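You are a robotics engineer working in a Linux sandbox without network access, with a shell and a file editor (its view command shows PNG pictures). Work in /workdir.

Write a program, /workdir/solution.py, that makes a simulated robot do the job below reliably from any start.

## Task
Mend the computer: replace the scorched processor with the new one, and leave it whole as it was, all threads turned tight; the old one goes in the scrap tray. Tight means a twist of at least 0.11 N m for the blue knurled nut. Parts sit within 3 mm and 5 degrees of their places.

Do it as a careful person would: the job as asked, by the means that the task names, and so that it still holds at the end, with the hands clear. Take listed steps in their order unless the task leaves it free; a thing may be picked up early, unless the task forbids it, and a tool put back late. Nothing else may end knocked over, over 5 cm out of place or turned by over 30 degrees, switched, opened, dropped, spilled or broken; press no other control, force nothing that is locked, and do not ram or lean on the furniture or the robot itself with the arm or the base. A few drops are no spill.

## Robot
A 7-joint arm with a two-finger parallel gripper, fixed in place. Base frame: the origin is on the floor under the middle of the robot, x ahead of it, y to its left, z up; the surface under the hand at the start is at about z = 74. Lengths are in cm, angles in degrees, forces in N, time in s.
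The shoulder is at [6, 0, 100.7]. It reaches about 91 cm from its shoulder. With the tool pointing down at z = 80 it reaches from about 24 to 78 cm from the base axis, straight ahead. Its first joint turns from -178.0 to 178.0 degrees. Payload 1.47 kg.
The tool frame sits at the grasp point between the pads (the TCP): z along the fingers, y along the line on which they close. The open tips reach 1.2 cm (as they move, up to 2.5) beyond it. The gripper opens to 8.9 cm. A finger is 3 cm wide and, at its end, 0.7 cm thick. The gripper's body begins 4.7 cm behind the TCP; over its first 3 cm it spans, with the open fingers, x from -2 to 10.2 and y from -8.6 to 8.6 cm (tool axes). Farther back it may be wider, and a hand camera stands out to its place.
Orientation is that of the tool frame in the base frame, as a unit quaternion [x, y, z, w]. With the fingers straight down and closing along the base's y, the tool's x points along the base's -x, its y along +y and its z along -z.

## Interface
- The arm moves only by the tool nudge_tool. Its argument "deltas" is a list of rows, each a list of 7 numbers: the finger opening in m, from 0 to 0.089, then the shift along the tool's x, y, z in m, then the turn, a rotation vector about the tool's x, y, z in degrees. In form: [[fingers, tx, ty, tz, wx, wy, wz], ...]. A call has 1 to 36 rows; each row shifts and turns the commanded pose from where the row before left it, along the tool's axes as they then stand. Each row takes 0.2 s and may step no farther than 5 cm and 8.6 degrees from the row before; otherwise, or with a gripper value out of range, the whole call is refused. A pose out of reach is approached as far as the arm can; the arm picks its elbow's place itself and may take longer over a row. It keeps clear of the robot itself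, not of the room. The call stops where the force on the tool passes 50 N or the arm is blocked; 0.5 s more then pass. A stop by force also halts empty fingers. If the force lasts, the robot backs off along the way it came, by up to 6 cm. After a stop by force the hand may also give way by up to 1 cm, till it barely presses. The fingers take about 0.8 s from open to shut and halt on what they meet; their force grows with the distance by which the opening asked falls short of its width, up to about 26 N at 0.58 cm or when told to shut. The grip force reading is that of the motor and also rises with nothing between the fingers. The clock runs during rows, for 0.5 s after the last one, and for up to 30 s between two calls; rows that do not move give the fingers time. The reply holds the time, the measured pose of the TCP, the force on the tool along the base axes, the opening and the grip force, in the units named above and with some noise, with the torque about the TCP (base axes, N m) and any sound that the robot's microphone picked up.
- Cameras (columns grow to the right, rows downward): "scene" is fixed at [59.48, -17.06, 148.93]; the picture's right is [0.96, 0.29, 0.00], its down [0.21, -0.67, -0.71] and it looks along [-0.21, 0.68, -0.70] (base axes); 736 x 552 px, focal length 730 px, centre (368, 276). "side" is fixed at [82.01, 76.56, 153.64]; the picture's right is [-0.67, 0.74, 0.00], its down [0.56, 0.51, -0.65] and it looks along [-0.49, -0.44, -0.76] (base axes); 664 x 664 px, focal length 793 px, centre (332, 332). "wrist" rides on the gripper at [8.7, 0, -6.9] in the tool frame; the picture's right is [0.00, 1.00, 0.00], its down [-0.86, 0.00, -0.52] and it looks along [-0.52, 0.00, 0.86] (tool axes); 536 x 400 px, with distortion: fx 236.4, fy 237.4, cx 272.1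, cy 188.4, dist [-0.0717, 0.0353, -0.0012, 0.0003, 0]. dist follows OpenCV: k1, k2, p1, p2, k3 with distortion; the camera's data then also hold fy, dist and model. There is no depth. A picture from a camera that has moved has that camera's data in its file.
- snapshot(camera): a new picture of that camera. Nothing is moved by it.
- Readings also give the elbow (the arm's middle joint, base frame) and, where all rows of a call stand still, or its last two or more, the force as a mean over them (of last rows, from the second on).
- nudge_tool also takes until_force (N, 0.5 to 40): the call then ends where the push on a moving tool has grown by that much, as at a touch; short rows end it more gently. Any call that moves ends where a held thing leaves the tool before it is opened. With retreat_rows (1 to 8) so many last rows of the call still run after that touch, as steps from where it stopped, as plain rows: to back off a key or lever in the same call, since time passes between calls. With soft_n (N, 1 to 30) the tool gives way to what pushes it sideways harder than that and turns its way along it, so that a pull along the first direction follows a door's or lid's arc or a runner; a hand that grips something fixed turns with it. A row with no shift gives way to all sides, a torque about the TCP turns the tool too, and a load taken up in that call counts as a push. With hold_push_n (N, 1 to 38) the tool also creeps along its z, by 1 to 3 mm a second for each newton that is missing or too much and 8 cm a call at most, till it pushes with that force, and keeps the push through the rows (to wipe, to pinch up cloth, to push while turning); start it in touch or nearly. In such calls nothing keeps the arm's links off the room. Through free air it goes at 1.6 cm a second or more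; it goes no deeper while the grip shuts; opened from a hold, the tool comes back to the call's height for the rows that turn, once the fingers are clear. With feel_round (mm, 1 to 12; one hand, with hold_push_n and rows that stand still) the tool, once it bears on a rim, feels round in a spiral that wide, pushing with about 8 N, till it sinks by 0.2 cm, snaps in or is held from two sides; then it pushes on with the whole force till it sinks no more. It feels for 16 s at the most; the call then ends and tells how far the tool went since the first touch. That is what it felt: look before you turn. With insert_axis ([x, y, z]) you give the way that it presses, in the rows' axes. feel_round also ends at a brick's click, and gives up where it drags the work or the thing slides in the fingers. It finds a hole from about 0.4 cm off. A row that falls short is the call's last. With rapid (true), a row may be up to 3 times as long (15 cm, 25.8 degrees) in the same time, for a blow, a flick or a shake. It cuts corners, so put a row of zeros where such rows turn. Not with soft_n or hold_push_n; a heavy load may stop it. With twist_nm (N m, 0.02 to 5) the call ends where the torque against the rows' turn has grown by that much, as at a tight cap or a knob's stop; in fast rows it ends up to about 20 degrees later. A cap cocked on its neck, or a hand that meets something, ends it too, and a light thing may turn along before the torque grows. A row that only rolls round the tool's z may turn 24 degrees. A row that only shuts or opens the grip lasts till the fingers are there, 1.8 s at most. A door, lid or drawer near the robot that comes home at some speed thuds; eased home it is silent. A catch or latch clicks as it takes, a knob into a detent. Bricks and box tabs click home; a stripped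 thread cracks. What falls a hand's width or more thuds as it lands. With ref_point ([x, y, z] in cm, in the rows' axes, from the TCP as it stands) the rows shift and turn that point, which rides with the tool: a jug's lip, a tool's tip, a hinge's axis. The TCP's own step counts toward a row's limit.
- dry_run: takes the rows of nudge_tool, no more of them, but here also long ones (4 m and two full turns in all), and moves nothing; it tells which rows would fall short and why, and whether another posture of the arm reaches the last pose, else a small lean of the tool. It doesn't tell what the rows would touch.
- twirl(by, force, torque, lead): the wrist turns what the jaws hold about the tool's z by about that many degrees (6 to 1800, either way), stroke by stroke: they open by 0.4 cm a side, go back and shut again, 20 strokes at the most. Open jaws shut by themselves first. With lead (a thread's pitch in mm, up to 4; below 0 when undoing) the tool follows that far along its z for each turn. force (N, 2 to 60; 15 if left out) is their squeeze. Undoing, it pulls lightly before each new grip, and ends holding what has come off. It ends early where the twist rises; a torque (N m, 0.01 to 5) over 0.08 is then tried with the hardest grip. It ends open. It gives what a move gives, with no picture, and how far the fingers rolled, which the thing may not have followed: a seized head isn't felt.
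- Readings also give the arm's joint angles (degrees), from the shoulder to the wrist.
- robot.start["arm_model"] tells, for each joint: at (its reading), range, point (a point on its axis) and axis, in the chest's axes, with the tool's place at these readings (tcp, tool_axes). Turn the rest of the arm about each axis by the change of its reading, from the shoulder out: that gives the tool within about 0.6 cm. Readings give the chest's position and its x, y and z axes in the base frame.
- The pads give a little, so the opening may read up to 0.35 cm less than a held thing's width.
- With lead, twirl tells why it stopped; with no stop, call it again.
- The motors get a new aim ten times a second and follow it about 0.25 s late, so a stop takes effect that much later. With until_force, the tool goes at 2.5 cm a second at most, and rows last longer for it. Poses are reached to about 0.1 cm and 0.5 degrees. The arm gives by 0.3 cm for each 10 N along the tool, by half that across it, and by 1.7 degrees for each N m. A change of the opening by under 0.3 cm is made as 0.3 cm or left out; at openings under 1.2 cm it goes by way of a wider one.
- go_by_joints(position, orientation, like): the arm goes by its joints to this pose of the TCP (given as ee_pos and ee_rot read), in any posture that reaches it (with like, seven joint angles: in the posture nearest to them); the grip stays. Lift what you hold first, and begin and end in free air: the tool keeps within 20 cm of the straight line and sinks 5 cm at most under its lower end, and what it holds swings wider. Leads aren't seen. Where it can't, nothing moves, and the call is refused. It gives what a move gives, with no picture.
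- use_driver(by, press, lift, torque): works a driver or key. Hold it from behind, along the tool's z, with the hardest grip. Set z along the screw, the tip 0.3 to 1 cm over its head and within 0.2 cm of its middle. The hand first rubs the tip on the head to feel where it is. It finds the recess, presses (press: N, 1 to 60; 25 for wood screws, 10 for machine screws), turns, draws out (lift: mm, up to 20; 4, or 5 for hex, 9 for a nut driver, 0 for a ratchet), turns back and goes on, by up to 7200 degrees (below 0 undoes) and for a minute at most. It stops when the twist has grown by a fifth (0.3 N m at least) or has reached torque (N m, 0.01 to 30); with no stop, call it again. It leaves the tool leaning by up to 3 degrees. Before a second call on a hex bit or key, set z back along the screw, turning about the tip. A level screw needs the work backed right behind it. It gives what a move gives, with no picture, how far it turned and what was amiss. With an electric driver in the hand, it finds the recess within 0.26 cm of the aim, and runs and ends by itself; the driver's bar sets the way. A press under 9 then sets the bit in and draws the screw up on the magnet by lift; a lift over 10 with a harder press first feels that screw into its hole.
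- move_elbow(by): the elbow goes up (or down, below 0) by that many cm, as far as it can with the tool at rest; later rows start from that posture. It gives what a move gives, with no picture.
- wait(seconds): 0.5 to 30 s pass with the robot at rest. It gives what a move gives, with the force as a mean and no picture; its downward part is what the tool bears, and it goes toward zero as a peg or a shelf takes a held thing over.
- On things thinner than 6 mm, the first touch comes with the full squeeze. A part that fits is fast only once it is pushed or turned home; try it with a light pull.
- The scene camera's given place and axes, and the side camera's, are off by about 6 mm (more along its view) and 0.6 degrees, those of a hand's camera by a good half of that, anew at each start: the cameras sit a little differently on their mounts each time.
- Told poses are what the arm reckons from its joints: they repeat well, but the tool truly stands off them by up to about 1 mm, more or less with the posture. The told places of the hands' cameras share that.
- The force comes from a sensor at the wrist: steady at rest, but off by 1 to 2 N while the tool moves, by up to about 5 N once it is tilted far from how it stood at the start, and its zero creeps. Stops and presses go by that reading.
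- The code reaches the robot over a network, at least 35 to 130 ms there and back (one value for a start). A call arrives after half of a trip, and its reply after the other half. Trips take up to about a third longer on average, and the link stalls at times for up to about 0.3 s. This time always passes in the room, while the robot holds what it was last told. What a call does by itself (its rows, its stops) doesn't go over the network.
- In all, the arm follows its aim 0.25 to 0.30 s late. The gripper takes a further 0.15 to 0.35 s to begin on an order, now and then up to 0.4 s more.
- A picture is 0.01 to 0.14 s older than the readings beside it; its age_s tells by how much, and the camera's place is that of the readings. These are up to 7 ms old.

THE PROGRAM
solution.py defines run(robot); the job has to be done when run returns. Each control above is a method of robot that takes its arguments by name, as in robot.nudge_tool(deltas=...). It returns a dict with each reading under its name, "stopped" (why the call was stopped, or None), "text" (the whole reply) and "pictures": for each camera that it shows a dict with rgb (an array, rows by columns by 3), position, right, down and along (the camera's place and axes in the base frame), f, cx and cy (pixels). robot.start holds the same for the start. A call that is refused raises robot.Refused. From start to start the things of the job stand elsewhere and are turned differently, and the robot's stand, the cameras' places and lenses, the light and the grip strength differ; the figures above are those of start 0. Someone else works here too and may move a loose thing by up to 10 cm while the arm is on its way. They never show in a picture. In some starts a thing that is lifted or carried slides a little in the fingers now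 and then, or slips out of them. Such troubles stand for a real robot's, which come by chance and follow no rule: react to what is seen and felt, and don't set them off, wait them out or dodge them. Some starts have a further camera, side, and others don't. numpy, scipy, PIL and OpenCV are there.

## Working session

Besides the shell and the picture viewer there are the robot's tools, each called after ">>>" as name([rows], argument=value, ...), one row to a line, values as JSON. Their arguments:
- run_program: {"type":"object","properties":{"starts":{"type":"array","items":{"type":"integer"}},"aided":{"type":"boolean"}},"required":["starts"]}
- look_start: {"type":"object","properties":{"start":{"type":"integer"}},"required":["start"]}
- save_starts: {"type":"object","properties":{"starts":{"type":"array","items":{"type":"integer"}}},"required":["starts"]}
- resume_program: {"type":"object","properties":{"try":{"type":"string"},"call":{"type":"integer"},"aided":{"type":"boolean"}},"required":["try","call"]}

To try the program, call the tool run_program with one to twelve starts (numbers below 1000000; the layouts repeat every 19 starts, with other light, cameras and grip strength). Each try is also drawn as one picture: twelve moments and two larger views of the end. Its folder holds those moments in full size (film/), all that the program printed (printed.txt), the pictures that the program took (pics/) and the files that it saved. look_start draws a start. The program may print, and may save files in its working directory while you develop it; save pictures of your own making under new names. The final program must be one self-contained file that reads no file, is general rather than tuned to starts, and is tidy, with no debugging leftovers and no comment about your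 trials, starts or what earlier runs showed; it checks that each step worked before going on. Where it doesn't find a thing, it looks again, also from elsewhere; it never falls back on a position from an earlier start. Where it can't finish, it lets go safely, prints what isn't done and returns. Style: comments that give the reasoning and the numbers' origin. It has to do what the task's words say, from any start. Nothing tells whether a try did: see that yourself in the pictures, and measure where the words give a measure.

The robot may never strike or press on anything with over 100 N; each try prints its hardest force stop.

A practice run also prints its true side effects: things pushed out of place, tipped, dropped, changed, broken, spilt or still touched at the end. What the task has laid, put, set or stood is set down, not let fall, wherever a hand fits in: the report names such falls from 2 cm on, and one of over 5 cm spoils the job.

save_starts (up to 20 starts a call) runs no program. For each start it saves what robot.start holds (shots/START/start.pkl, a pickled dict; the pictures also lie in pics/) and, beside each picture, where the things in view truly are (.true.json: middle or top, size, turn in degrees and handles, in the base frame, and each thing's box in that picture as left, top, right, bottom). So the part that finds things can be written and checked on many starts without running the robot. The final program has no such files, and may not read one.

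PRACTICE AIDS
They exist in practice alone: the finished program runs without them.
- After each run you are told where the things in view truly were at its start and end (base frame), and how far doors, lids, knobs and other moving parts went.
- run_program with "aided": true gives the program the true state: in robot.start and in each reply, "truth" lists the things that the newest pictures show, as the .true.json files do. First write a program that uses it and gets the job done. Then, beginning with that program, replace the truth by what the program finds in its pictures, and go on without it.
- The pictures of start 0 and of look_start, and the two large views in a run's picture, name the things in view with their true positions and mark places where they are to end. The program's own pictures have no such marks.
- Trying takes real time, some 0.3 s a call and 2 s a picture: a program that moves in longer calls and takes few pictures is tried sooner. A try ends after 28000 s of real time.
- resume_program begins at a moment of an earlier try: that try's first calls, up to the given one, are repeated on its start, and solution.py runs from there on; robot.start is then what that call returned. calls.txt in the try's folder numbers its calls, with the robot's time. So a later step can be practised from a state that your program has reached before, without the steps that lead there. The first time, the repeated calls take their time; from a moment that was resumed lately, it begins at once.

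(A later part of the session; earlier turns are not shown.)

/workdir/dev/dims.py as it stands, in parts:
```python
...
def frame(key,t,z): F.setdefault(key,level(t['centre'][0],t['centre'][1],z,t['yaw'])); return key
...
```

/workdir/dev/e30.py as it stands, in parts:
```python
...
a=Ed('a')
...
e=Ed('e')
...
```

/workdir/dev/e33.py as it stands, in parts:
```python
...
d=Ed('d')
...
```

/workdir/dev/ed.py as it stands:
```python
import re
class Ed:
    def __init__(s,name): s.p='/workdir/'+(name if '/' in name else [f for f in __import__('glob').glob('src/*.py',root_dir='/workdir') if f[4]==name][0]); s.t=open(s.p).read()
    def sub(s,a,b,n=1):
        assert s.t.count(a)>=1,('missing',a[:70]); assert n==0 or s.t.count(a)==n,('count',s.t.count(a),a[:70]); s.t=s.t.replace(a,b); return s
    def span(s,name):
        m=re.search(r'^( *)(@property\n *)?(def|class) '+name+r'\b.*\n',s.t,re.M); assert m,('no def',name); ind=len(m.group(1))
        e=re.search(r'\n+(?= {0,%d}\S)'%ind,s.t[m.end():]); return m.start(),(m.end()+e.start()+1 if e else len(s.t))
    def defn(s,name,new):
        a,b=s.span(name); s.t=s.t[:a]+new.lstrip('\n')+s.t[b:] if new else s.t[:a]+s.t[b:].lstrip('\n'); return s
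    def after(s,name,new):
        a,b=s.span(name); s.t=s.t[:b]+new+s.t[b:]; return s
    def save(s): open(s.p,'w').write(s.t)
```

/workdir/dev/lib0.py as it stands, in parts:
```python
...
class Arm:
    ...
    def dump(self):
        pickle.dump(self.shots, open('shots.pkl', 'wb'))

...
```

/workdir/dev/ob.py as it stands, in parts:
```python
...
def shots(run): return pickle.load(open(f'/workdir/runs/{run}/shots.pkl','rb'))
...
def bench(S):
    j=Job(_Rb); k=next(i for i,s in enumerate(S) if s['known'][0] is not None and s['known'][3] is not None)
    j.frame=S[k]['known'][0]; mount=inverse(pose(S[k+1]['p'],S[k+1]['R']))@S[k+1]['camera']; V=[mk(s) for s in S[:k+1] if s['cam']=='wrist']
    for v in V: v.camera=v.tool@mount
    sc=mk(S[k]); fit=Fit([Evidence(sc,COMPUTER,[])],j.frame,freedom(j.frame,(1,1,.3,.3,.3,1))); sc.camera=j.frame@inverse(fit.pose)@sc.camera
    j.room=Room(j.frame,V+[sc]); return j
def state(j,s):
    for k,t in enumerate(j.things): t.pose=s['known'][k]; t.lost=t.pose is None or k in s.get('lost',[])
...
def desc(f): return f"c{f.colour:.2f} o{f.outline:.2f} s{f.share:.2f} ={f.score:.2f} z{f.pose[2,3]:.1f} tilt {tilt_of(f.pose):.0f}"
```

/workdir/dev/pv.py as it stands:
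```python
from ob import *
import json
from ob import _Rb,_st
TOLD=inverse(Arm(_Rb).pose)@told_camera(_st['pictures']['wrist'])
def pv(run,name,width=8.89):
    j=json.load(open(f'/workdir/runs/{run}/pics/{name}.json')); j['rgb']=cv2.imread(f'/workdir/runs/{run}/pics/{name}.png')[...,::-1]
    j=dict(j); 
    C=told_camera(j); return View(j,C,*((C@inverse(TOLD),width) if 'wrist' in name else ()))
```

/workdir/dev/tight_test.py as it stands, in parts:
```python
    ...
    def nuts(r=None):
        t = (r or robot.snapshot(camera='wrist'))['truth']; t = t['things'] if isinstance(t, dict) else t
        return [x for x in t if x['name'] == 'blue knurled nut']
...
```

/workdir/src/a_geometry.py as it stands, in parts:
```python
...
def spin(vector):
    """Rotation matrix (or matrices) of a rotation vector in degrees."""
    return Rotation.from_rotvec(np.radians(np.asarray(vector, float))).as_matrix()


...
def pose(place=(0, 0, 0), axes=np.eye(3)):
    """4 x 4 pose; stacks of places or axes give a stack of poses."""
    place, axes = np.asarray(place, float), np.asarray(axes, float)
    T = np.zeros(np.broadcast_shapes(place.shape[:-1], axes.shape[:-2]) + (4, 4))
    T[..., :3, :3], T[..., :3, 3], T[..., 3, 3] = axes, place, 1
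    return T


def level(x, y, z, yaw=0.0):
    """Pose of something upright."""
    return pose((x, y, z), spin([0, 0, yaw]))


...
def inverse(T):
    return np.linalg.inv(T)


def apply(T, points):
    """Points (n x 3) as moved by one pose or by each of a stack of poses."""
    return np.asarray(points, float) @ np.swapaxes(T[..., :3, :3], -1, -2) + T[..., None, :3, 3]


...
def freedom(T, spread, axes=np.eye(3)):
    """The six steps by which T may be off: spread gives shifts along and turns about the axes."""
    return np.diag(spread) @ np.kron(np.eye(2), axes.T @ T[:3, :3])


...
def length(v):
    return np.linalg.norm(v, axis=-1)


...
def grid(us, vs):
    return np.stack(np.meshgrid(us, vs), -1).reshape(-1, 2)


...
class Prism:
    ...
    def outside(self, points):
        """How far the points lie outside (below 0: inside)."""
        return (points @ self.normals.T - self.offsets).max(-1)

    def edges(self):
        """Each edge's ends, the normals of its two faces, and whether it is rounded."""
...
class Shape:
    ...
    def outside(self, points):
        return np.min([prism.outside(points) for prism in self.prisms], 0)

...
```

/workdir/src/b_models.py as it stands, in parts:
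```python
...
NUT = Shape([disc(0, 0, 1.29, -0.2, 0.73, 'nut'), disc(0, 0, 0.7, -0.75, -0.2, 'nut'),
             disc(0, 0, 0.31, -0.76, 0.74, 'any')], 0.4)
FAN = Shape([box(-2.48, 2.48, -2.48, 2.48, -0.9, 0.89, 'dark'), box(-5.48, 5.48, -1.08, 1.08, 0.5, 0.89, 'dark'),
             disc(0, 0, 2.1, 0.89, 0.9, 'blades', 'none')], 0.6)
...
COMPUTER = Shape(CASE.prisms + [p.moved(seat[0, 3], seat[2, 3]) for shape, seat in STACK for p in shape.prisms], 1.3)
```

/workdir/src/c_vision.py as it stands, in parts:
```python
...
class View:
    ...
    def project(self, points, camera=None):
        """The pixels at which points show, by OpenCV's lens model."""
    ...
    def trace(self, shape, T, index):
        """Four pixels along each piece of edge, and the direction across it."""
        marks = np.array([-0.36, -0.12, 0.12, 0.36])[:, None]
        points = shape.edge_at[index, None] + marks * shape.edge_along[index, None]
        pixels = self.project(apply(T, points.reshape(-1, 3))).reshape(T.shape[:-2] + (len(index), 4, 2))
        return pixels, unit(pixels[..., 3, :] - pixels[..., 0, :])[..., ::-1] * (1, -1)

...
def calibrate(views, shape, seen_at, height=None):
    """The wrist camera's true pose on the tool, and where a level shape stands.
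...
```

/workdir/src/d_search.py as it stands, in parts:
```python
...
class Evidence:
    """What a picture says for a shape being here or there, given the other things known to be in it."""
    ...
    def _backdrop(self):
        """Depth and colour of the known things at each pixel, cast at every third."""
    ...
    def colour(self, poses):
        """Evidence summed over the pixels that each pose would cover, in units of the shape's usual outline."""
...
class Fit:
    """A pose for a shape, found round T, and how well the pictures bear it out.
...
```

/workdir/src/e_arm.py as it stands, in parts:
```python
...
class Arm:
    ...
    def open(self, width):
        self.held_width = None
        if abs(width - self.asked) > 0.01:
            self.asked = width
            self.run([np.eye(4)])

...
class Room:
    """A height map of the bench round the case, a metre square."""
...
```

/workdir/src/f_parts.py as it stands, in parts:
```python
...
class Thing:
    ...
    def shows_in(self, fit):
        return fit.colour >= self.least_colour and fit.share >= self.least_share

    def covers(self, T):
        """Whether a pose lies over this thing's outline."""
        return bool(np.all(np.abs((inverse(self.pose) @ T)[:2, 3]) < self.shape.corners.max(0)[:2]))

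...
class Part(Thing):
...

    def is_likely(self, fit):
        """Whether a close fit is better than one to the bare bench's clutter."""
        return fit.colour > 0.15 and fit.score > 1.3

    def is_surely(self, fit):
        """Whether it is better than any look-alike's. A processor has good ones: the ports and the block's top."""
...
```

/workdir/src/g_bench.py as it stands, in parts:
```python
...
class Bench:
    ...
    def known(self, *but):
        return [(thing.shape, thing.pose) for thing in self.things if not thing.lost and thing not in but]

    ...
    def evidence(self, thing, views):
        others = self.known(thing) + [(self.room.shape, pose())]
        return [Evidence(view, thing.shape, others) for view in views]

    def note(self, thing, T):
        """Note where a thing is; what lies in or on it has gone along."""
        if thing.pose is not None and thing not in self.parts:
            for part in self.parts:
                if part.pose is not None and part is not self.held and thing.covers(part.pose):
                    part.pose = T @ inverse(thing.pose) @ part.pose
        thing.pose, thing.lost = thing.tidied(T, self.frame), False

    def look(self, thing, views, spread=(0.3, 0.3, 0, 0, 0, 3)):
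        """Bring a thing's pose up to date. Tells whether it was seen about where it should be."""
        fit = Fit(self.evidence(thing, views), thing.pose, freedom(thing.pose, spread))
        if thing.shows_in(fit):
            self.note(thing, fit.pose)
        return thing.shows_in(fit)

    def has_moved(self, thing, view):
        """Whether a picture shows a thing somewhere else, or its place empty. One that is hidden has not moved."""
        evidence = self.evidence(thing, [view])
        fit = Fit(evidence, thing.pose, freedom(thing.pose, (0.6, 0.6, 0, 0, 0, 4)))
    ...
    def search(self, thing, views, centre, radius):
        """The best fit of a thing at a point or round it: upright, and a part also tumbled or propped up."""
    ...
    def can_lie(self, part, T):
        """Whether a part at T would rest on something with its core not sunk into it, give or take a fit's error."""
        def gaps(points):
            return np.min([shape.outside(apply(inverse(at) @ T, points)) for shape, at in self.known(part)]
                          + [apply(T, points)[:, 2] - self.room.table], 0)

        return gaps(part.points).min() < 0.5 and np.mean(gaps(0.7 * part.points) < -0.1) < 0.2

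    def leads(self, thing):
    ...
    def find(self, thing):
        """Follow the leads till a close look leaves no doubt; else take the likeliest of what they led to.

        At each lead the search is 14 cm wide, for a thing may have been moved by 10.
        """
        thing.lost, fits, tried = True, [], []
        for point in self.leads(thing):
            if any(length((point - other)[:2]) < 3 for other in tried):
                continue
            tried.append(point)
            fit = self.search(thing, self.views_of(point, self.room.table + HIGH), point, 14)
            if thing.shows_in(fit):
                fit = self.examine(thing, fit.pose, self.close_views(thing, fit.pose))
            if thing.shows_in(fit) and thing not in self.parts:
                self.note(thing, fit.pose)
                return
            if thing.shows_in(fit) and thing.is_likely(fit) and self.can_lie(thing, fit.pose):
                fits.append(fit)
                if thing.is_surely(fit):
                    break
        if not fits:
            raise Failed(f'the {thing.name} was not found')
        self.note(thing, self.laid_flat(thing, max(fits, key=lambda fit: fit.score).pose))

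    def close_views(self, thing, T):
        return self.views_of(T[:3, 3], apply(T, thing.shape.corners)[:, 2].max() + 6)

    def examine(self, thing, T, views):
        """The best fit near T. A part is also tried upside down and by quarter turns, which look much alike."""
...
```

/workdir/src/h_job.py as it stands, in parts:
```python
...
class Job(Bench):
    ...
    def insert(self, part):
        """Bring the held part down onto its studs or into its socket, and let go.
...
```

View /workdir/v/a232.png

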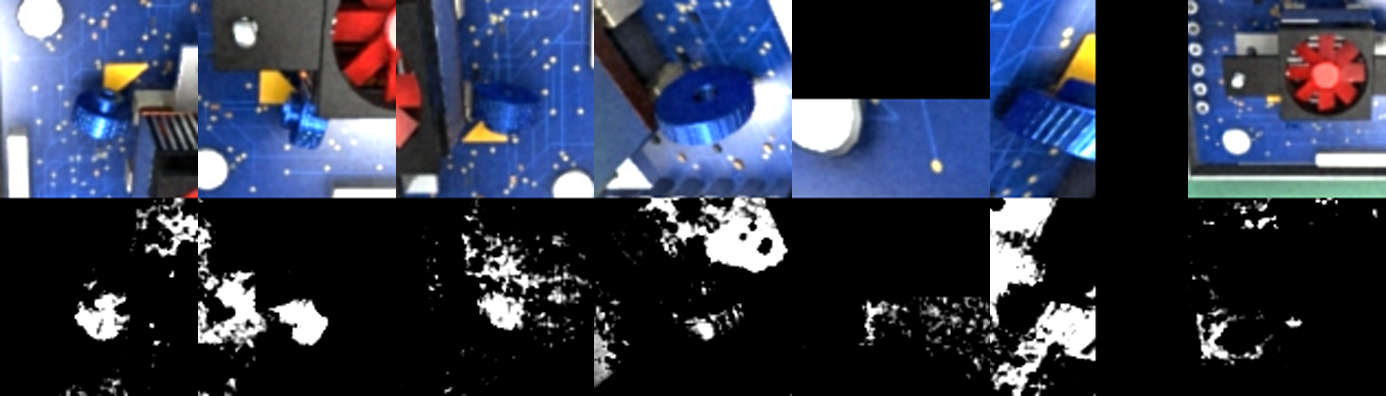

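```bash
cd /workdir/dev && cat > pb.py <<'E'
# offline bench from a clean run's pictures
from pv import *
import os,re
from ob import _Rb
def names(run,cam='wrist'): return sorted((f[:-4] for f in os.listdir(f'/workdir/runs/{run}/pics') if f.endswith(cam+'.png')),key=lambda f:int(f.split('_')[0]))
def pbench(run,case):
    j=Job(_Rb); N=[n for n in names(run)[1:] if int(n.split('_')[0])<34][-4:]; V=[pv(run,n) for n in N]; T=level(*case); seen=[]
    for v in V: seen.append(Fit([Evidence(v,COMPUTER,[])],T,freedom(T,(.7,.7,.5,.7,.7,1.5))).pose)
    j.mount,j.frame=calibrate(V,COMPUTER,seen,74.0)
    for v in V: v.camera=v.tool@j.mount
    j.room=Room(j.frame,V); j.note(j.case,j.frame); return j
def view(j,run,n,width=8.89):
    v=pv(run,n if isinstance(n,str) else f'{n:03d}_wrist',width); v.camera=v.tool@j.mount; return v
E
cat > t31.py <<'E'
from pb import *
import ob
run='035_start232'; j=pbench(run,(40.7,33.6,74,-45))
for p in (j.new,j.block,j.fan): j.note(p,j.frame@p.seat)
j.note(j.nuts[1],level(29.6,19.2,74.75)); j.note(j.tray,level(60.2,20,74,-27)); j.note(j.carrier,level(25.9,53.9,74,-50))
j.look(j.nuts[1],[view(j,run,n) for n in (503,506,509)])
nut=j.nuts[0]; true=np.array([36.3,32.3,76.9])
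if __name__=='__main__':
    h0=ob.hunt
    def h(*a):
        R=h0(*a); print('places',np.round(a[1],1).tolist())
        for f in R: print('  ',desc(f),f.pose[:3,3].round(1),'off %.1f'%length(f.pose[:3,3]-true),j.can_lie(nut,f.pose))
        return R
    ob.hunt=h
    V=[view(j,run,n) for n in (493,497,500)]
    f=j.search(nut,V,np.array([32.8,32.1,0]),14); print(desc(f),f.pose[:3,3])
    for n in names(run):
        k=int(n.split('_')[0])
        if 490<k<660: print(k,pv(run,n).tool[:3,3].round().astype(int).tolist(),end=' ')
E
python3 t31.py
```

```text
places [[36.4, 31.7, 76.3], [30.0, 19.7, 76.2], [42.0, 26.1, 76.3], [32.4, 31.7, 76.3]]
   c0.14 o0.40 s0.44 =1.18 z76.3 tilt 1 [36.5 32.  76.3] off 0.7 True
   c0.15 o0.38 s0.40 =1.12 z76.3 tilt 1 [36.7 31.9 76.3] off 0.9 True
   c0.10 o0.40 s0.42 =1.12 z76.4 tilt 2 [36.8 32.1 76.4] off 0.7 True
   c0.02 o0.43 s0.25 =0.92 z75.8 tilt 1 [30.  20.  75.8] off 13.9 True
places [[36.4, 31.7, 76.3], [37.2, 30.1, 82.3], [30.0, 19.7, 76.2], [32.4, 31.7, 76.3]]
   c0.29 o0.66 s0.96 =2.24 z74.7 tilt 0 [29.6 19.1 74.7] off 15.0 False
   c0.30 o0.52 s0.61 =1.70 z75.3 tilt 180 [29.6 19.1 75.3] off 14.9 False
   c0.10 o0.46 s0.56 =1.34 z76.5 tilt 99 [37.1 32.3 76.5] off 0.8 True
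   c0.07 o0.47 s0.55 =1.33 z76.5 tilt 99 [37.1 32.2 76.5] off 0.9 True
   c0.21 o0.44 s0.37 =1.25 z75.0 tilt 152 [29.5 19.1 75. ] off 14.9 False
   c0.27 o0.35 s0.40 =1.20 z76.5 tilt 96 [36.4 31.6 76.5] off 0.8 True
   c0.15 o0.40 s0.44 =1.19 z76.8 tilt 57 [36.4 31.9 76.8] off 0.4 True
   c0.03 o0.39 s0.37 =0.98 z75.4 tilt 156 [36.4 32.1 75.4] off 1.5 True
   c0.04 o0.31 s0.44 =0.94 z75.1 tilt 38 [37.2 31.6 75.1] off 2.1 True
   c0.00 o0.00 s0.00 =0.00 z73.9 tilt 15 [32.8 32.6 73.9] off 4.6 False
c0.29 o0.66 s0.96 =2.24 z74.7 tilt 0 [29.6  19.11 74.69]
493 [33, 32, 90] 497 [33, 32, 90] 500 [33, 32, 90] 503 [30, 19, 82] 506 [30, 19, 82] 509 [30, 19, 82] 514 [41, 33, 102] 517 [30, 34, 90] 520 [30, 34, 90] 524 [30, 34, 90] 527 [36, 32, 86] 530 [36, 32, 85] 533 [36, 32, 86] 536 [30, 20, 90] 539 [30, 19, 90] 542 [30, 20, 90] 545 [30, 19, 82] 548 [30, 19, 82] 551 [30, 19, 82] 555 [38, 28, 90] 558 [38, 28, 90] 561 [38, 28, 90] 564 [30, 19, 81] 567 [30, 19, 81] 570 [30, 19, 81] 573 [42, 28, 90] 576 [42, 28, 90] 579 [42, 28, 90] 582 [30, 19, 81] 586 [30, 19, 82] 589 [30, 19, 82] 592 [17, 39, 90] 595 [17, 38, 90] 598 [17, 38, 90] 601 [31, 24, 90] 604 [32, 24, 90] 607 [31, 24, 90] 610 [30, 19, 82] 613 [30, 19, 82] 616 [30, 19, 82] 620 [45, 10, 90] 623 [46, 10, 90] 626 [46, 10, 90] 629 [30, 51, 90] 632 [30, 51, 90] 635 [30, 51, 90] 638 [44, 37, 90] 641 [44, 37, 90] 644 [44, 37, 90] 647 [37, 32, 86] 650 [37, 32, 85] 654 [36, 32, 86] 657 [58, 23, 90] 
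```

```bash
cd /workdir/dev && cat > t32.py <<'E'
from t31 import *
def draw(v,shape,T,others,r=50,k=3.5):
    im=cv2.resize(np.uint8(np.clip(v.image*1.5,0,255)),None,fx=k,fy=k,interpolation=cv2.INTER_CUBIC); raw=im.copy()
    px,_=v.trace(shape,T,v.edges(shape,T,others))
    for p in px.reshape(-1,2): cv2.circle(im,tuple(((p+.5)*k-.5).round().astype(int).tolist()),1,(255,255,0),-1)
    c=((v.project(T[None,:3,3])[0])*k).astype(int); R=int(r*k)
    L=cv2.cvtColor(cv2.resize(np.uint8(255*v.layers['nut']),None,fx=k,fy=k),cv2.COLOR_GRAY2RGB)
    return np.vstack([np.pad(a,((R,R),(R,R),(0,0)))[c[1]:c[1]+2*R,c[0]:c[0]+2*R] for a in (im,L)])
if __name__=='__main__':
    V=[view(j,run,n) for n in (517,520,524)]; C=[view(j,run,n) for n in (527,530,533)]
    f=j.search(nut,V,np.array([30,34,0.]),14); print('search',desc(f),f.pose[:3,3])
    g=j.examine(nut,f.pose,C); print('exam',desc(g),g.pose[:3,3],j.can_lie(nut,g.pose))
    E=j.evidence(nut,C); F=[]
    for yaw in range(0,360,30):
        T=level(*true,yaw)@pose(axes=spin([90,0,0])); F.append(Fit(E,T,freedom(T,(.3,.3,.1,5,5,10))))
    F.sort(key=lambda f:-f.score)
    for f in F[:4]: print('true',desc(f),f.pose[:3,3],f.pose[:3,2],j.can_lie(nut,f.pose),[round(float(e.colour(f.pose[None])[0]),2) for e in E])
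    cv2.imwrite('/workdir/v/b232.png',np.hstack([draw(v,NUT,F[0].pose,E[0].others,40) for v in C]+[draw(v,NUT,g.pose,E[0].others,40) for v in C[:2]])[...,::-1])
E
python3 t32.py
```

```text
search c0.20 o0.47 s0.49 =1.38 z77.1 tilt 89 [36.46 32.13 77.06]
exam c-0.01 o0.41 s0.65 =1.27 z76.8 tilt 90 [36.25 32.25 76.77] True
true c0.00 o0.41 s0.73 =1.35 z76.8 tilt 89 [36.26 32.25 76.78] [ 0.53 -0.85  0.01] True [-0.16, -0.0, 0.17]
true c0.01 o0.41 s0.71 =1.34 z76.8 tilt 89 [36.26 32.25 76.79] [ 0.53 -0.85  0.01] True [-0.13, -0.01, 0.18]
true c-0.02 o0.41 s0.62 =1.21 z76.8 tilt 87 [36.28 32.24 76.83] [ 0.51 -0.86  0.05] True [-0.18, -0.01, 0.12]
true c0.03 o0.38 s0.52 =1.13 z76.8 tilt 91 [36.54 31.81 76.79] [-0.53  0.85 -0.01] True [-0.15, -0.01, 0.24]
```

View /workdir/v/b232.png

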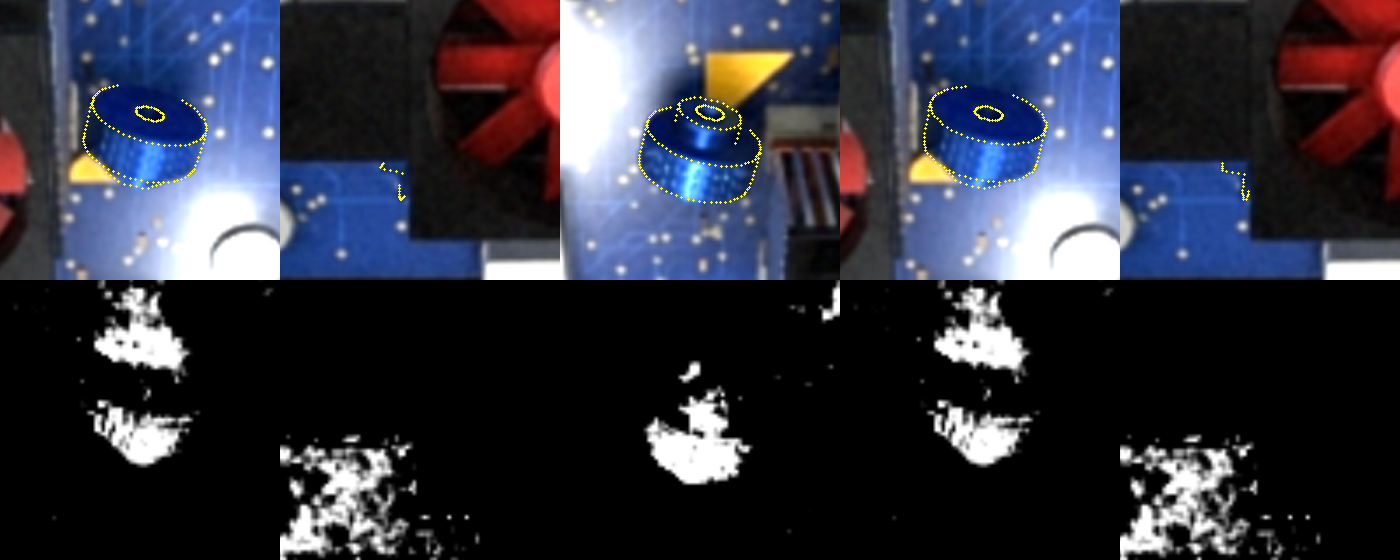

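```bash
cd /workdir/dev && cat > t33.py <<'E'
# pixel samples of nut and board
from pb import *
from multiprocessing import Pool
def samples(v,things,nutpose):
    e=Evidence(v,FAN,things+[(NUT,T) for T in nutpose]); _,b=e._backdrop(); out={}
    for k in ('nut','board'):
        m=cv2.erode(np.uint8(b==k),np.ones((5,5)))>0; px=v.image[m]; out[k]=px[::max(1,len(px)//1500)]
    out['image']=np.uint8(v.image[::3,::3]); return out
def one(run):
    S=shots(run); out=[]
    if 'lost' not in S[-1]: return out
    j=bench(S); last=-9
    for i,s in enumerate(S):
        if i<8 or s['cam']!='wrist' or s['lost'] or not s['truth']: continue
        state(j,s); v=None
        for k in (3,4):
            T=s['known'][k]; r=err(s,k,T)
            if r is None or length(r[0])>0.25 or s.get('held')==k: continue
            loc=(inverse(j.case.pose)@T)[:3,3]; where='board' if j.case.covers(T) and loc[2]<5 else 'seat' if loc[2]>8 else 'mat'
            if where!='board' and i-last<12: continue
            v=v or mk(s); o=samples(v,j.known(*j.nuts),[T])
            if len(o['nut'])>80 and len(o['board'])>300:
                out.append((run,i,where,o)); last=i if where!='board' else last
        if s['tag']=='find' and 0: pass
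    # tumbled nuts in the case: the views of the search, with the pose that was then found
    for i in range(9,len(S)-1):
        for k in (3,4):
            if k in S[i]['lost'] and k not in S[i+1]['lost']:
                s=S[i+1]; state(j,s); T=s['known'][k]; r=err(S[i],k,T); loc=(inverse(j.case.pose)@T)[:3,3]
                if r is not None and length(r[0])<0.3 and j.case.covers(T) and loc[2]<5:
                    for q in range(i-5,i+1):
                        if S[q]['cam']=='wrist':
                            o=samples(mk(S[q]),j.known(*j.nuts),[T])
                            if len(o['nut'])>60: out.append((run,q,'board',o))
    return out
if __name__=='__main__':
    runs=[r for r in sorted(os.listdir('../runs')) if r>='017' and os.path.exists(f'../runs/{r}/shots.pkl')]
    R=sum(Pool(4).map(one,runs,1),[])
    from t31 import j,run,true
    T=pose((36.26,32.25,76.78),np.c_[[0,0,1],np.cross([.53,-.848,0],[0,0,1]),[.53,-.848,0]])
    for n in (493,497,500,517,520,524,527,533,647,654):
        o=samples(view(j,run,n),j.known(*j.nuts),[T])
        if len(o['nut'])>60: R.append((run,n,'board',o))
    pickle.dump(R,open('t33.pkl','wb'))
    from collections import Counter
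    print(len(runs),Counter(r[2] for r in R),Counter(r[0] for r in R if r[2]=='board'))
E
nproc; time python3 t33.py
```

```text
2multiprocessing.pool.RemoteTraceback: 
"""
Traceback (most recent call last):
  File "/workdir/dev/t33.py", line 11, in one
    if 'lost' not in S[-1]: return out
                     ~^^^^
IndexError: list index out of range
"""

The above exception was the direct cause of the following exception:

Traceback (most recent call last):
  File "/workdir/dev/t33.py", line 38, in <module>
    R=sum(Pool(4).map(one,runs,1),[])
          ~~~~~~~~~~~^^^^^^^^^^^^
IndexError: list index out of range

real	0m45.713s
user	1m25.977s
sys	0m3.787s
```

```bash
cd /workdir/dev && sed -i "s/if 'lost' not in S\[-1\]: return out/if len(S)<20 or 'lost' not in S[-1] or not S[-1]['truth']: return out/; s/Pool(4)/Pool(2)/" t33.py t21.py && time python3 t33.py && cat > t34.py <<'E'
import pickle,numpy as np,cv2,matplotlib; matplotlib.use('Agg'); import matplotlib.pyplot as P
R=pickle.load(open('t33.pkl','rb'))
def feats(px,image):
    def f(a):
        l=np.log(a.astype(float)+10); return l[...,0]-l[...,1],l[...,2]-l[...,1],a.max(-1)
    r,b,br=f(image); m=(b>0.4)&(br>50); h0=np.clip(np.median(np.append((-r/np.maximum(b,.1))[m],.65)),.5,.75); s0=np.median(np.append((b-r)[m],1.0))
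    r,b,br=f(px); return -r/np.maximum(b,.1)/h0,(b-r)/s0,br,s0
if __name__=='__main__':
    fig,A=P.subplots(2,4,figsize=(16,8))
    for c,(w,k) in enumerate((('seat','nut'),('mat','nut'),('board','nut'),(None,'board'))):
        F=[feats(o[k][::max(1,len(o[k])//200)],o['image']) for _,_,x,o in R if w in (x,None)]
        h,s,br=(np.concatenate([f[i] for f in F]) for i in range(3))
        A[0,c].hist2d(h,s,[np.linspace(0,3,70),np.linspace(0,2.5,70)],norm='log'); A[0,c].set_title(f'{k} on {w}: hue vs sat'); A[0,c].grid()
        A[1,c].hist2d(br,s,[np.linspace(0,255,70),np.linspace(0,2.5,70)],norm='log'); A[1,c].grid()
    P.tight_layout(); P.savefig('../v/hs.png',dpi=80)
    print(np.percentile([feats(o['nut'],o['image'])[3] for *_,o in R],[0,5,50,95,100]))
E
python3 t34.py
```

```text
54 Counter({'mat': 187, 'seat': 118, 'board': 68}) Counter({'023_start7': 21, '035_start232': 10, '022_start1': 7, '023_start10': 7, '023_start17': 7, '028_start100': 7, '023_start8': 5, '022_start6': 4})
real	0m40.390s
user	1m14.015s
sys	0m2.470s
Traceback (most recent call last):
  File "/workdir/dev/t34.py", line 1, in <module>
    import pickle,numpy as np,cv2,matplotlib; matplotlib.use('Agg'); import matplotlib.pyplot as P
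    ^^^^^^^^^^^^^^^^^^^^^^^^^^^^^^^^^^^^^^^^
ModuleNotFoundError: No module named 'matplotlib'
```

View /workdir/v/hs.png

```text
The path /workdir/v/hs.png does not exist. Please provide a valid path.
```

```bash
cd /workdir/dev && cat > t34.py <<'E'
import pickle,numpy as np,cv2
R=pickle.load(open('t33.pkl','rb'))
def feats(px,image):
    def f(a):
        l=np.log(a.astype(float)+10); return l[...,0]-l[...,1],l[...,2]-l[...,1],a.max(-1)
    r,b,br=f(image); m=(b>0.4)&(br>50); h0=np.clip(np.median(np.append((-r/np.maximum(b,.1))[m],.65)),.5,.75); s0=np.median(np.append((b-r)[m],1.0))
    r,b,br=f(px); return -r/np.maximum(b,.1)/h0,(b-r)/s0,br,s0
def hist(x,y,xm,ym,t,gx,gy):
    H=np.histogram2d(y,x,[np.linspace(0,ym,61),np.linspace(0,xm,61)])[0][::-1]; H=np.log1p(H/H.sum()*20000); im=cv2.applyColorMap(cv2.resize(np.uint8(255*H/H.max()),(300,300),interpolation=0),cv2.COLORMAP_INFERNO)
    for g in gx: cv2.line(im,(int(300*g/xm),0),(int(300*g/xm),299),(0,200,0))
    for g in gy: cv2.line(im,(0,int(300-300*g/ym)),(299,int(300-300*g/ym)),(0,200,0))
    cv2.putText(im,t,(4,14),0,.45,(255,255,255)); return np.pad(im,((2,2),(2,2),(0,0)),constant_values=255)
if __name__=='__main__':
    cols=[]
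    for c,(w,k) in enumerate((('seat','nut'),('mat','nut'),('board','nut'),(None,'board'))):
        F=[feats(o[k][::max(1,len(o[k])//200)],o['image']) for _,_,x,o in R if w in (x,None)]
        h,s,br=(np.concatenate([f[i] for f in F]) for i in range(3))
        cols.append(np.vstack([hist(h,s,3,2.5,f'{k} on {w}: hue(x) sat(y)',(1,1.25),(1,1.3,2)),hist(br,s,256,2.5,'bright(x) sat(y)',(50,),(1,1.3,2))]))
    cv2.imwrite('../v/hs.png',np.hstack(cols))
    print(np.percentile([feats(o['nut'],o['image'])[3] for *_,o in R],[0,5,50,95,100]))
E
python3 t34.py
```

```text
[0.6165924  0.73650712 0.88319078 1.14741408 1.39936644]
```

View /workdir/v/hs.png

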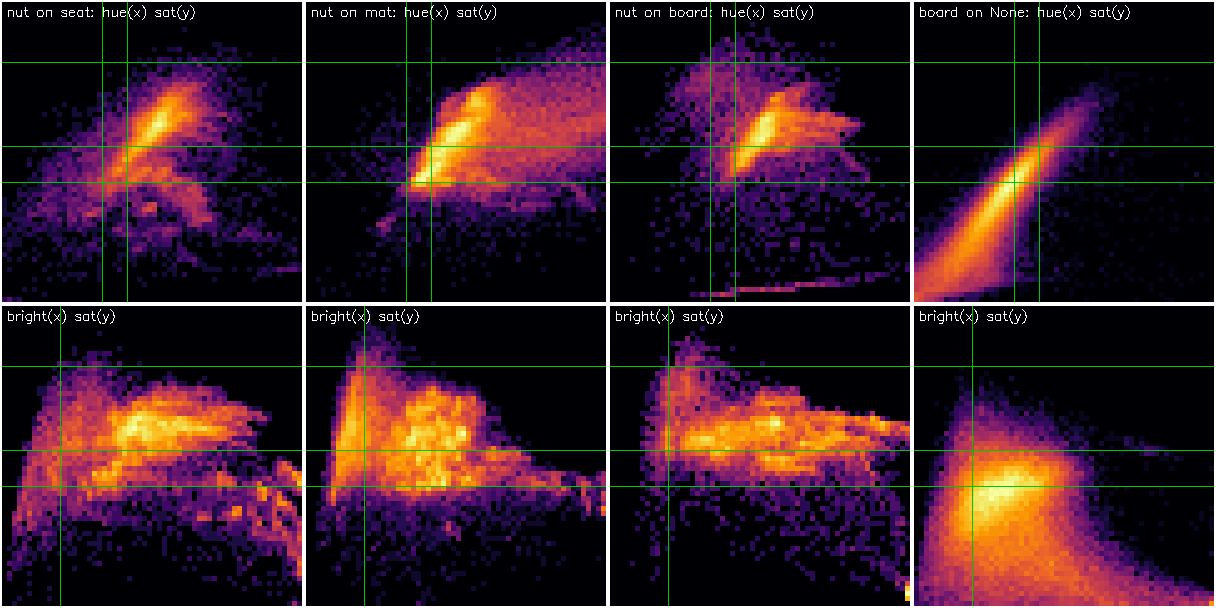

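```bash
cd /workdir/dev && python3 - <<'E'
from t34 import *
def ramp(x,a,b): return np.clip((x-a)/(b-a),0,1)
opts={'old':lambda h,s:ramp(h,1.15,1.35),'max(h,s)':lambda h,s:ramp(np.maximum(h,s),1.15,1.35),'s-.1':lambda h,s:ramp(np.maximum(h,s-.1),1.15,1.35),'s-.15':lambda h,s:ramp(np.maximum(h,s-.15),1.15,1.35),'s-.2':lambda h,s:ramp(np.maximum(h,s-.2),1.15,1.35)}
for n,f in opts.items():
    out=[]
    for w,k in (('seat','nut'),('mat','nut'),('board','nut'),(None,'board')):
        v=[f(*feats(o[k],o['image'])[:2]).mean() for _,_,x,o in R if w in (x,None) and len(o[k])>20]; out.append(f"{k}/{w} {np.mean(v):.2f} (p{'5' if k=='nut' else '95'} {np.percentile(v,5 if k=='nut' else 95):.2f})")
    print(n,*out,sep=' | ')
E
python3 - <<'E'
import sys; sys.path.insert(0,'/workdir/dev')
from ed import Ed
c=Ed('c')
c.sub('''    # The nut's blue is greener than the board's by a third, and the board is the commonest blue.
    hue = -red / np.maximum(blue, 0.1)
    hue /= np.clip(np.median(np.append(hue[(blue > 0.4) & (bright > 50)], 0.65)), 0.5, 0.75)
''','''    # The board is the commonest blue. The nut's is greener by a third, or deeper by half where it mirrors the board.
    hue, deep, clearly_blue = -red / np.maximum(blue, 0.1), blue - red, (blue > 0.4) & (bright > 50)
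    hue /= np.clip(np.median(np.append(hue[clearly_blue], 0.65)), 0.5, 0.75)
    deep /= np.clip(np.median(np.append(deep[clearly_blue], 0.9)), 0.7, 1.2)
    nut = np.maximum(ramp(hue, 1.15, 1.35), ramp(deep, 1.3, 1.5))
''').sub('''bluish * ramp(hue, 1.15, 1.35),''','bluish * nut,').sub('bluish * ramp(hue, 1.35, 1.15),','bluish * (1 - nut),').save()
g=Ed('g')
g.sub('''        return max(fits, key=lambda fit: fit.score + 0.5 * self.can_lie(thing, fit.pose))
''','''        # A fit that lies within another thing has found a look-alike, such as the other nut, however good it is.
        return max(fits, key=lambda f: f.score + 0.5 * self.can_lie(thing, f.pose) - 2 * self.sunk(thing, f.pose))
''')
g.defn('can_lie','''
    def gaps(self, part, points):
        """How far the points are from the table and from all things but the part."""
        return np.min([shape.outside(apply(inverse(at), points)) for shape, at in self.known(part)]
                      + [points[:, 2] - self.room.table], 0)

    def sunk(self, part, T):
        """The share of a part's core that would be within other things if it lay at T."""
        return np.mean(self.gaps(part, apply(T, 0.7 * part.points)) < 0)

    def can_lie(self, part, T):
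        """Whether a part at T would rest on something and not be sunk into it, give or take a fit's error."""
        return self.gaps(part, apply(T, part.points)).min() < 0.5 and self.sunk(part, T) < 0.25
''').save()
E
python3 t31.py | cut -c1-130 | head -17; python3 t32.py
```

```text
old | nut/seat 0.84 (p5 0.31) | nut/mat 0.89 (p5 0.52) | nut/board 0.88 (p5 0.61) | board/None 0.07 (p95 0.15)
max(h,s) | nut/seat 0.87 (p5 0.32) | nut/mat 0.90 (p5 0.54) | nut/board 0.95 (p5 0.79) | board/None 0.08 (p95 0.17)
s-.1 | nut/seat 0.86 (p5 0.31) | nut/mat 0.89 (p5 0.53) | nut/board 0.94 (p5 0.77) | board/None 0.07 (p95 0.16)
s-.15 | nut/seat 0.85 (p5 0.31) | nut/mat 0.89 (p5 0.52) | nut/board 0.94 (p5 0.75) | board/None 0.07 (p95 0.16)
s-.2 | nut/seat 0.85 (p5 0.31) | nut/mat 0.89 (p5 0.52) | nut/board 0.93 (p5 0.74) | board/None 0.07 (p95 0.15)
places [[36.4, 31.7, 76.3], [30.0, 19.7, 76.2], [42.0, 26.1, 76.3], [32.4, 31.7, 76.3]]
   c0.34 o0.43 s0.41 =1.39 z76.2 tilt 1 [36.6 32.  76.2] off 0.8 True
   c0.32 o0.42 s0.42 =1.37 z76.3 tilt 1 [36.5 31.8 76.3] off 0.8 True
   c0.35 o0.42 s0.38 =1.35 z76.4 tilt 2 [36.7 31.9 76.4] off 0.7 True
   c0.29 o0.42 s0.40 =1.31 z76.4 tilt 3 [36.6 31.9 76.4] off 0.7 True
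places [[36.4, 31.7, 76.3], [37.2, 30.1, 82.3], [35.6, 33.3, 77.9], [32.4, 31.7, 76.3]]
   c0.38 o0.51 s0.63 =1.77 z76.8 tilt 90 [36.2 32.2 76.8] off 0.2 True
   c0.42 o0.48 s0.52 =1.65 z76.7 tilt 89 [36.5 31.8 76.7] off 0.6 True
   c0.42 o0.39 s0.51 =1.52 z76.7 tilt 59 [36.5 32.  76.7] off 0.4 True
   c0.40 o0.40 s0.45 =1.44 z76.1 tilt 86 [36.5 31.8 76.1] off 1.0 True
   c0.42 o0.38 s0.41 =1.40 z76.2 tilt 44 [36.3 31.9 76.2] off 0.9 True
   c0.43 o0.38 s0.39 =1.38 z76.2 tilt 41 [36.5 31.8 76.2] off 0.9 True
   c0.40 o0.40 s0.35 =1.34 z76.3 tilt 124 [36.6 31.8 76.3] off 0.8 True
   c0.38 o0.36 s0.37 =1.30 z76.4 tilt 110 [36.5 31.8 76.4] off 0.7 True
   c0.30 o0.37 s0.40 =1.25 z76.8 tilt 67 [36.5 32.  76.8] off 0.4 True
   c0.00 o0.00 s0.00 =0.00 z73.9 tilt 15 [32.8 32.6 73.9] off 4.6 False
c0.38 o0.51 s0.63 =1.77 z76.8 tilt 90 [36.24 32.23 76.76]
search c0.44 o0.51 s0.54 =1.75 z76.8 tilt 86 [36.51 31.91 76.78]
exam c0.30 o0.39 s0.73 =1.62 z76.8 tilt 90 [36.25 32.25 76.77] True
true c0.29 o0.41 s0.73 =1.63 z76.8 tilt 89 [36.27 32.25 76.79] [ 0.53 -0.85  0.01] True [0.47, -0.01, 0.42]
true c0.27 o0.41 s0.74 =1.62 z76.8 tilt 89 [36.27 32.25 76.79] [ 0.52 -0.86  0.01] True [0.45, -0.0, 0.37]
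true c0.28 o0.41 s0.69 =1.58 z76.8 tilt 89 [36.27 32.25 76.79] [ 0.53 -0.85  0.01] True [0.44, -0.01, 0.41]
true c0.34 o0.38 s0.54 =1.45 z76.8 tilt 91 [36.54 31.81 76.8 ] [-0.53  0.85 -0.01] True [0.5, -0.0, 0.52]
```

```bash
cd /workdir && cp src_bak_030/g_bench.py src/g_bench.py && python3 - <<'E'
import sys; sys.path.insert(0,'/workdir/dev')
from ed import Ed
g=Ed('g')
g.sub('''        return max(fits, key=lambda fit: fit.score + 0.5 * self.can_lie(thing, fit.pose))
''','''        return max(fits, key=lambda f: (not self.is_taken(thing, f.pose), f.score + 0.5 * self.can_lie(thing, f.pose)))

    def is_taken(self, part, T):
        """Whether another part fills the place of this one's middle. Such a fit has met a twin, however good it is."""
        return any(other.shape.outside((inverse(other.pose) @ T)[:3, 3]) < 0.05
                   for other in self.parts if other is not part and not other.lost)
''')
g.sub('''        return gaps(part.points).min() < 0.5 and np.mean(gaps(0.7 * part.points) < -0.1) < 0.2
''','''        sunk = self.is_taken(part, T) or np.mean(gaps(0.7 * part.points) < -0.1) >= 0.2
        return gaps(part.points).min() < 0.5 and not sunk
''')
g.sub('''            if thing.shows_in(fit):
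                fit = self.examine(thing, fit.pose, self.close_views(thing, fit.pose))
            if thing.shows_in(fit) and thing not in self.parts:
                self.note(thing, fit.pose)
                return
            if thing.shows_in(fit) and thing.is_likely(fit) and self.can_lie(thing, fit.pose):
''','''            if not thing.shows_in(fit):
                continue
            fit = self.examine(thing, fit.pose, self.close_views(thing, fit.pose))
            if thing not in self.parts and thing.shows_in(fit):
                self.note(thing, fit.pose)
                return
            if thing in self.parts and thing.is_likely(fit) and self.can_lie(thing, fit.pose):
''').save()
f=Ed('f')
f.defn('is_likely','''
    def is_likely(self, fit):
        """Whether a close fit is better than one to the bare bench's clutter, if only by its edges."""
        return fit.share > 0.6 or (self.shows_in(fit) and fit.colour > 0.15 and fit.score > 1.3)
''').save()
E
awk 'length>120' src/*.py; cd dev; python3 t32.py | head -2; grep -h "exam\[" ../runs/0{17,18,19,2[0-9],30}_*/log.txt 2>/dev/null | python3 -c "
import sys,re,ast,numpy as np
n=0
for l in sys.stdin:
    m=re.search(r'exam\[\d+\] (.*?) c(-?[\d.]+) o([\d.]+) s([\d.]+).* err (\[[^\]]*\])',l)
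    if m and 'tray' not in l and 'carrier' not in l and 'case' not in l:
        e=np.linalg.norm(ast.literal_eval(m[5])); n+=1
        if e>1 or float(m[2])<0.25 or float(m[4])<0.5: print('JUNK' if e>1 else 'true',m[1],m[2],m[3],m[4],round(e,1),end=' | ')
print(n)"
```

```text
search c0.44 o0.51 s0.54 =1.75 z76.8 tilt 86 [36.51 31.91 76.78]
exam c0.30 o0.39 s0.73 =1.62 z76.8 tilt 90 [36.25 32.25 76.77] True
JUNK new processor False 0.62 0.30 0.24 14.7 | JUNK new processor False 0.73 0.20 0.13 14.8 | JUNK new processor False 0.20 0.16 0.06 25.3 | JUNK new processor True 0.19 0.31 0.58 31.0 | JUNK new processor False 0.10 0.15 0.50 30.9 | JUNK new processor False -0.46 0.34 0.23 26.7 | JUNK new processor False 0.75 0.20 0.08 15.6 | JUNK new processor True 0.20 0.47 0.44 31.0 | JUNK new processor False 0.19 0.04 0.00 31.1 | JUNK new processor False -0.56 0.31 0.28 32.3 | JUNK new processor False 0.76 0.19 0.12 14.7 | JUNK new processor False -0.03 0.15 0.45 31.1 | JUNK new processor False 0.65 0.21 0.20 28.6 | JUNK new processor False 0.61 0.23 0.17 27.1 | JUNK new processor False 0.40 0.25 0.18 32.4 | JUNK new processor False 0.07 0.05 0.00 32.7 | JUNK new processor False 0.56 0.31 0.31 15.3 | JUNK new processor False 0.64 0.25 0.23 22.1 | JUNK new processor False 0.05 0.05 0.00 31.2 | JUNK new processor False 0.40 0.04 0.00 31.5 | JUNK new processor False 0.17 0.12 0.08 27.6 | JUNK new processor False 0.75 0.13 0.10 15.2 | JUNK new processor False 0.05 0.06 0.00 31.2 | JUNK new processor True 0.15 0.31 0.46 30.9 | JUNK new processor True 0.37 0.49 0.51 20.8 | JUNK new processor False 0.36 0.33 0.38 19.6 | JUNK new processor False 0.61 0.21 0.12 29.8 | JUNK new processor True 0.31 0.45 0.45 19.4 | JUNK new processor True 0.51 0.58 0.61 20.8 | JUNK new processor True 0.43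 0.41 0.49 19.8 | JUNK new processor True 0.54 0.44 0.56 20.0 | JUNK new processor True 0.46 0.54 0.45 20.9 | JUNK new processor False 0.70 0.19 0.03 13.5 | JUNK new processor False 0.42 0.19 0.14 35.8 | JUNK new processor False 0.67 0.14 0.09 13.5 | JUNK new processor False -0.06 0.05 0.00 31.6 | JUNK new processor False 0.60 0.34 0.25 28.2 | JUNK new processor False 0.39 0.27 0.22 28.8 | JUNK new processor False 0.45 0.17 0.11 33.3 | JUNK new processor False -0.02 0.13 0.00 35.7 | JUNK new processor True 0.65 0.40 0.43 14.1 | JUNK new processor False 0.69 0.37 0.31 14.1 | JUNK new processor False 0.30 0.38 0.39 29.7 | JUNK new processor False 0.00 0.03 0.00 31.9 | JUNK new processor False 0.37 0.41 0.38 35.9 | JUNK new processor True 0.34 0.50 0.45 35.6 | JUNK new processor True 0.32 0.63 0.54 37.5 | JUNK new processor True 0.52 0.44 0.44 36.5 | JUNK new processor True 0.37 0.60 0.64 36.3 | JUNK new processor True 0.52 0.63 0.53 37.3 | JUNK new processor False 0.73 0.26 0.25 9.5 | JUNK new processor True 0.60 0.39 0.40 16.3 | JUNK new processor False 0.77 0.27 0.20 14.0 | JUNK new processor False 0.61 0.30 0.22 22.6 | JUNK new processor False 0.39 0.11 0.19 33.9 | JUNK new processor True 0.13 0.56 0.53 38.6 | JUNK new processor False -0.26 0.48 0.51 33.5 | JUNK new processor False 0.75 0.22 0.19 23.5 | JUNK new processor False 0.74 0.23 0.18 23.6 | JUNK new processor False 0.69 0.33 0.31 16.9 | JUNK new processor False 0.47 0.44 0.29 37.3 | JUNK new processor False 0.48 0.25 0.19 26.4 | JUNK new processor True 0.50 0.47 0.41 38.4 | JUNK new processor False 0.14 0.11 0.00 34.9 | JUNK new processor False 0.60 0.31 0.33 22.7 | JUNK new processor True 0.35 0.46 0.41 37.7 | JUNK new processor False 0.16 0.11 0.12 33.7 | JUNK new processor False 0.75 0.22 0.20 23.5 | JUNK new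 processor True 0.35 0.43 0.46 37.8 | JUNK new processor False 0.20 0.07 0.12 34.4 | JUNK new processor False 0.75 0.21 0.18 23.7 | JUNK new processor False 0.67 0.31 0.16 37.0 | JUNK new processor True 0.56 0.45 0.55 39.3 | JUNK new processor False 0.68 0.26 0.29 10.7 | JUNK new processor False 0.56 0.22 0.20 12.3 | JUNK new processor False 0.68 0.26 0.31 8.6 | JUNK new processor False 0.82 0.07 0.06 33.2 | JUNK new processor False 0.48 0.25 0.35 35.7 | JUNK new processor False -0.04 0.43 0.40 26.5 | JUNK new processor False 0.45 0.09 0.00 36.4 | JUNK new processor False 0.29 0.15 0.10 16.7 | JUNK new processor False 0.46 0.21 0.16 24.9 | JUNK new processor False 0.88 0.02 0.00 33.9 | JUNK new processor False 0.69 0.28 0.24 11.9 | JUNK new processor False 0.69 0.23 0.16 12.3 | JUNK new processor False 0.41 0.23 0.21 38.5 | JUNK new processor False 0.90 0.03 0.00 33.2 | JUNK new processor False 0.66 0.04 0.00 34.8 | JUNK new processor False 0.41 0.46 0.14 35.7 | JUNK new processor False 0.24 0.30 0.24 30.2 | JUNK new processor False 0.46 0.03 0.00 36.5 | JUNK new processor False 0.07 0.62 0.67 2.6 | JUNK new processor False 0.74 0.27 0.24 18.3 | JUNK new processor False 0.20 0.04 0.00 29.7 | JUNK new processor False 0.68 0.28 0.35 12.2 | JUNK new processor False 0.64 0.26 0.20 12.3 | JUNK new processor False -0.26 0.53 0.48 25.0 | JUNK new processor False 0.73 0.02 0.00 35.4 | JUNK new processor False 0.74 0.01 0.00 33.1 | JUNK new processor False 0.42 0.48 0.12 36.5 | JUNK new processor False 0.24 0.29 0.18 28.3 | JUNK new processor False 0.33 0.17 0.14 36.9 | JUNK new processor False 0.44 0.10 0.04 16.0 | JUNK new processor False 0.65 0.23 0.03 23.4 | JUNK new processor False 0.17 0.04 0.00 29.7 | JUNK new processor False 0.69 0.29 0.33 12.0 | JUNK new processor False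 0.61 0.22 0.13 12.5 | JUNK new processor False 0.70 0.01 0.00 34.3 | JUNK new processor False 0.24 0.08 0.38 30.2 | JUNK new processor False 0.71 0.02 0.00 33.3 | JUNK new processor False 0.39 0.12 0.09 36.1 | JUNK new processor False 0.16 0.05 0.00 28.4 | JUNK new processor False 0.51 0.09 0.00 36.2 | JUNK new processor False 0.24 0.17 0.11 20.0 | JUNK new processor False 0.21 0.03 0.08 29.8 | JUNK new processor False 0.71 0.29 0.32 11.7 | JUNK new processor False 0.61 0.26 0.25 13.0 | JUNK new processor False 0.59 0.27 0.27 38.0 | JUNK new processor False 0.53 0.06 0.10 31.2 | JUNK new processor False -0.04 0.41 0.75 29.3 | JUNK new processor False 0.43 0.43 0.14 35.2 | JUNK new processor False -0.04 0.51 0.47 26.2 | JUNK new processor False 0.82 0.02 0.00 35.7 | JUNK new processor True 0.23 0.54 0.47 2.3 | JUNK new processor False 0.55 0.25 0.27 7.9 | JUNK new processor False 0.24 0.25 0.22 11.3 | JUNK new processor False 0.35 0.43 0.31 36.9 | JUNK new processor True 0.20 0.52 0.54 37.6 | JUNK new processor True 0.18 0.18 0.44 34.0 | JUNK new processor False 0.66 0.43 0.36 36.8 | JUNK new processor False 0.10 0.00 0.00 28.2 | JUNK new processor False 0.32 0.44 0.30 37.7 | JUNK new processor True 0.35 0.49 0.64 37.6 | JUNK new processor False -0.06 0.17 0.10 33.4 | JUNK new processor True 0.21 0.53 0.41 37.5 | JUNK new processor 0.31 0.42 0.36 2.5 | JUNK fan -0.05 0.36 0.41 2.3 | JUNK fan -0.25 0.35 0.31 5.1 | JUNK fan -0.32 0.29 0.31 8.7 | JUNK scorched processor -0.02 0.20 0.19 25.1 | true blue nut 0.43 0.34 0.41 0.2 | JUNK cooling block -0.15 0.36 0.35 15.9 | true cooling block 0.22 0.58 0.68 0.0 | true cooling block 0.23 0.59 0.69 0.0 | true cooling block 0.22 0.58 0.68 0.1 | true cooling block 0.23 0.57 0.71 0.1 | true cooling block 0.23 0.58 0.66 0.0 | JUNK scorched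 processor 0.27 0.19 0.19 6.6 | JUNK scorched processor 0.12 0.18 0.69 9.8 | JUNK scorched processor 0.30 0.06 0.16 7.2 | JUNK scorched processor 0.31 0.17 0.34 6.7 | JUNK scorched processor 0.31 0.16 0.57 6.6 | JUNK scorched processor 0.07 0.59 0.60 29.9 | JUNK scorched processor 0.15 0.10 0.25 24.5 | JUNK scorched processor 0.13 0.64 0.83 30.1 | 493
```

```bash
cd /workdir/dev && python3 - <<'E'
from pb import *
for run in ('035_start228','035_start224'):
    print(run); L=open(f'/workdir/runs/{run}/calls.txt').read().splitlines()
    s=''
    for n in names(run):
        k=int(n.split('_')[0]); 
        if (run[-1]=='8' and 270<k<520) or (run[-1]=='4' and k>660 and k<900): s+=f"{k}:{','.join('%.1f'%x for x in pv(run,n).tool[:3,3])} "
    print(s)
E
```

```text
035_start228
271:40.9,40.6,84.3 278:40.9,40.6,79.7 282:36.8,23.1,78.0 290:36.8,23.1,81.2 296:40.9,40.5,102.1 301:40.9,40.6,83.9 307:40.8,40.7,79.4 312:61.8,29.9,78.6 319:61.9,30.0,81.9 325:40.9,40.5,102.1 330:29.8,57.0,83.2 338:29.8,57.1,78.7 342:41.0,40.6,81.0 355:41.0,40.5,80.8 368:40.9,40.5,80.8 377:41.0,40.6,80.8 383:41.0,40.5,80.8 390:41.0,40.6,80.8 397:41.0,40.5,80.8 409:40.9,40.7,80.8 424:26.0,44.7,78.1 432:25.9,44.7,81.4 440:40.9,40.5,102.0 444:26.1,44.8,81.3 449:26.0,44.8,76.9 454:40.9,40.5,80.7 461:41.0,40.6,80.8 476:40.9,40.6,80.8 493:40.8,40.5,102.0 496:40.8,40.5,83.0 499:40.9,40.6,86.1 502:41.0,40.6,83.0 506:36.9,23.2,81.2 517:36.9,23.1,76.8 
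035_start224
666:47.6,41.0,89.6 680:40.9,47.5,89.5 694:47.5,41.0,89.6 707:41.0,47.5,89.6 730:47.5,41.0,89.6 745:40.9,47.4,89.7 767:41.0,47.4,89.8 770:41.0,47.4,89.9 774:40.9,47.3,89.9 777:47.3,40.9,89.9 780:47.4,40.9,89.8 783:47.4,41.0,89.9 787:47.5,41.0,89.6 851:47.4,41.0,86.0 855:33.3,29.9,78.1 862:33.3,29.8,81.3 870:44.1,44.2,102.0 874:33.4,30.0,81.3 879:33.5,29.9,76.8 883:47.4,41.0,87.4 
```

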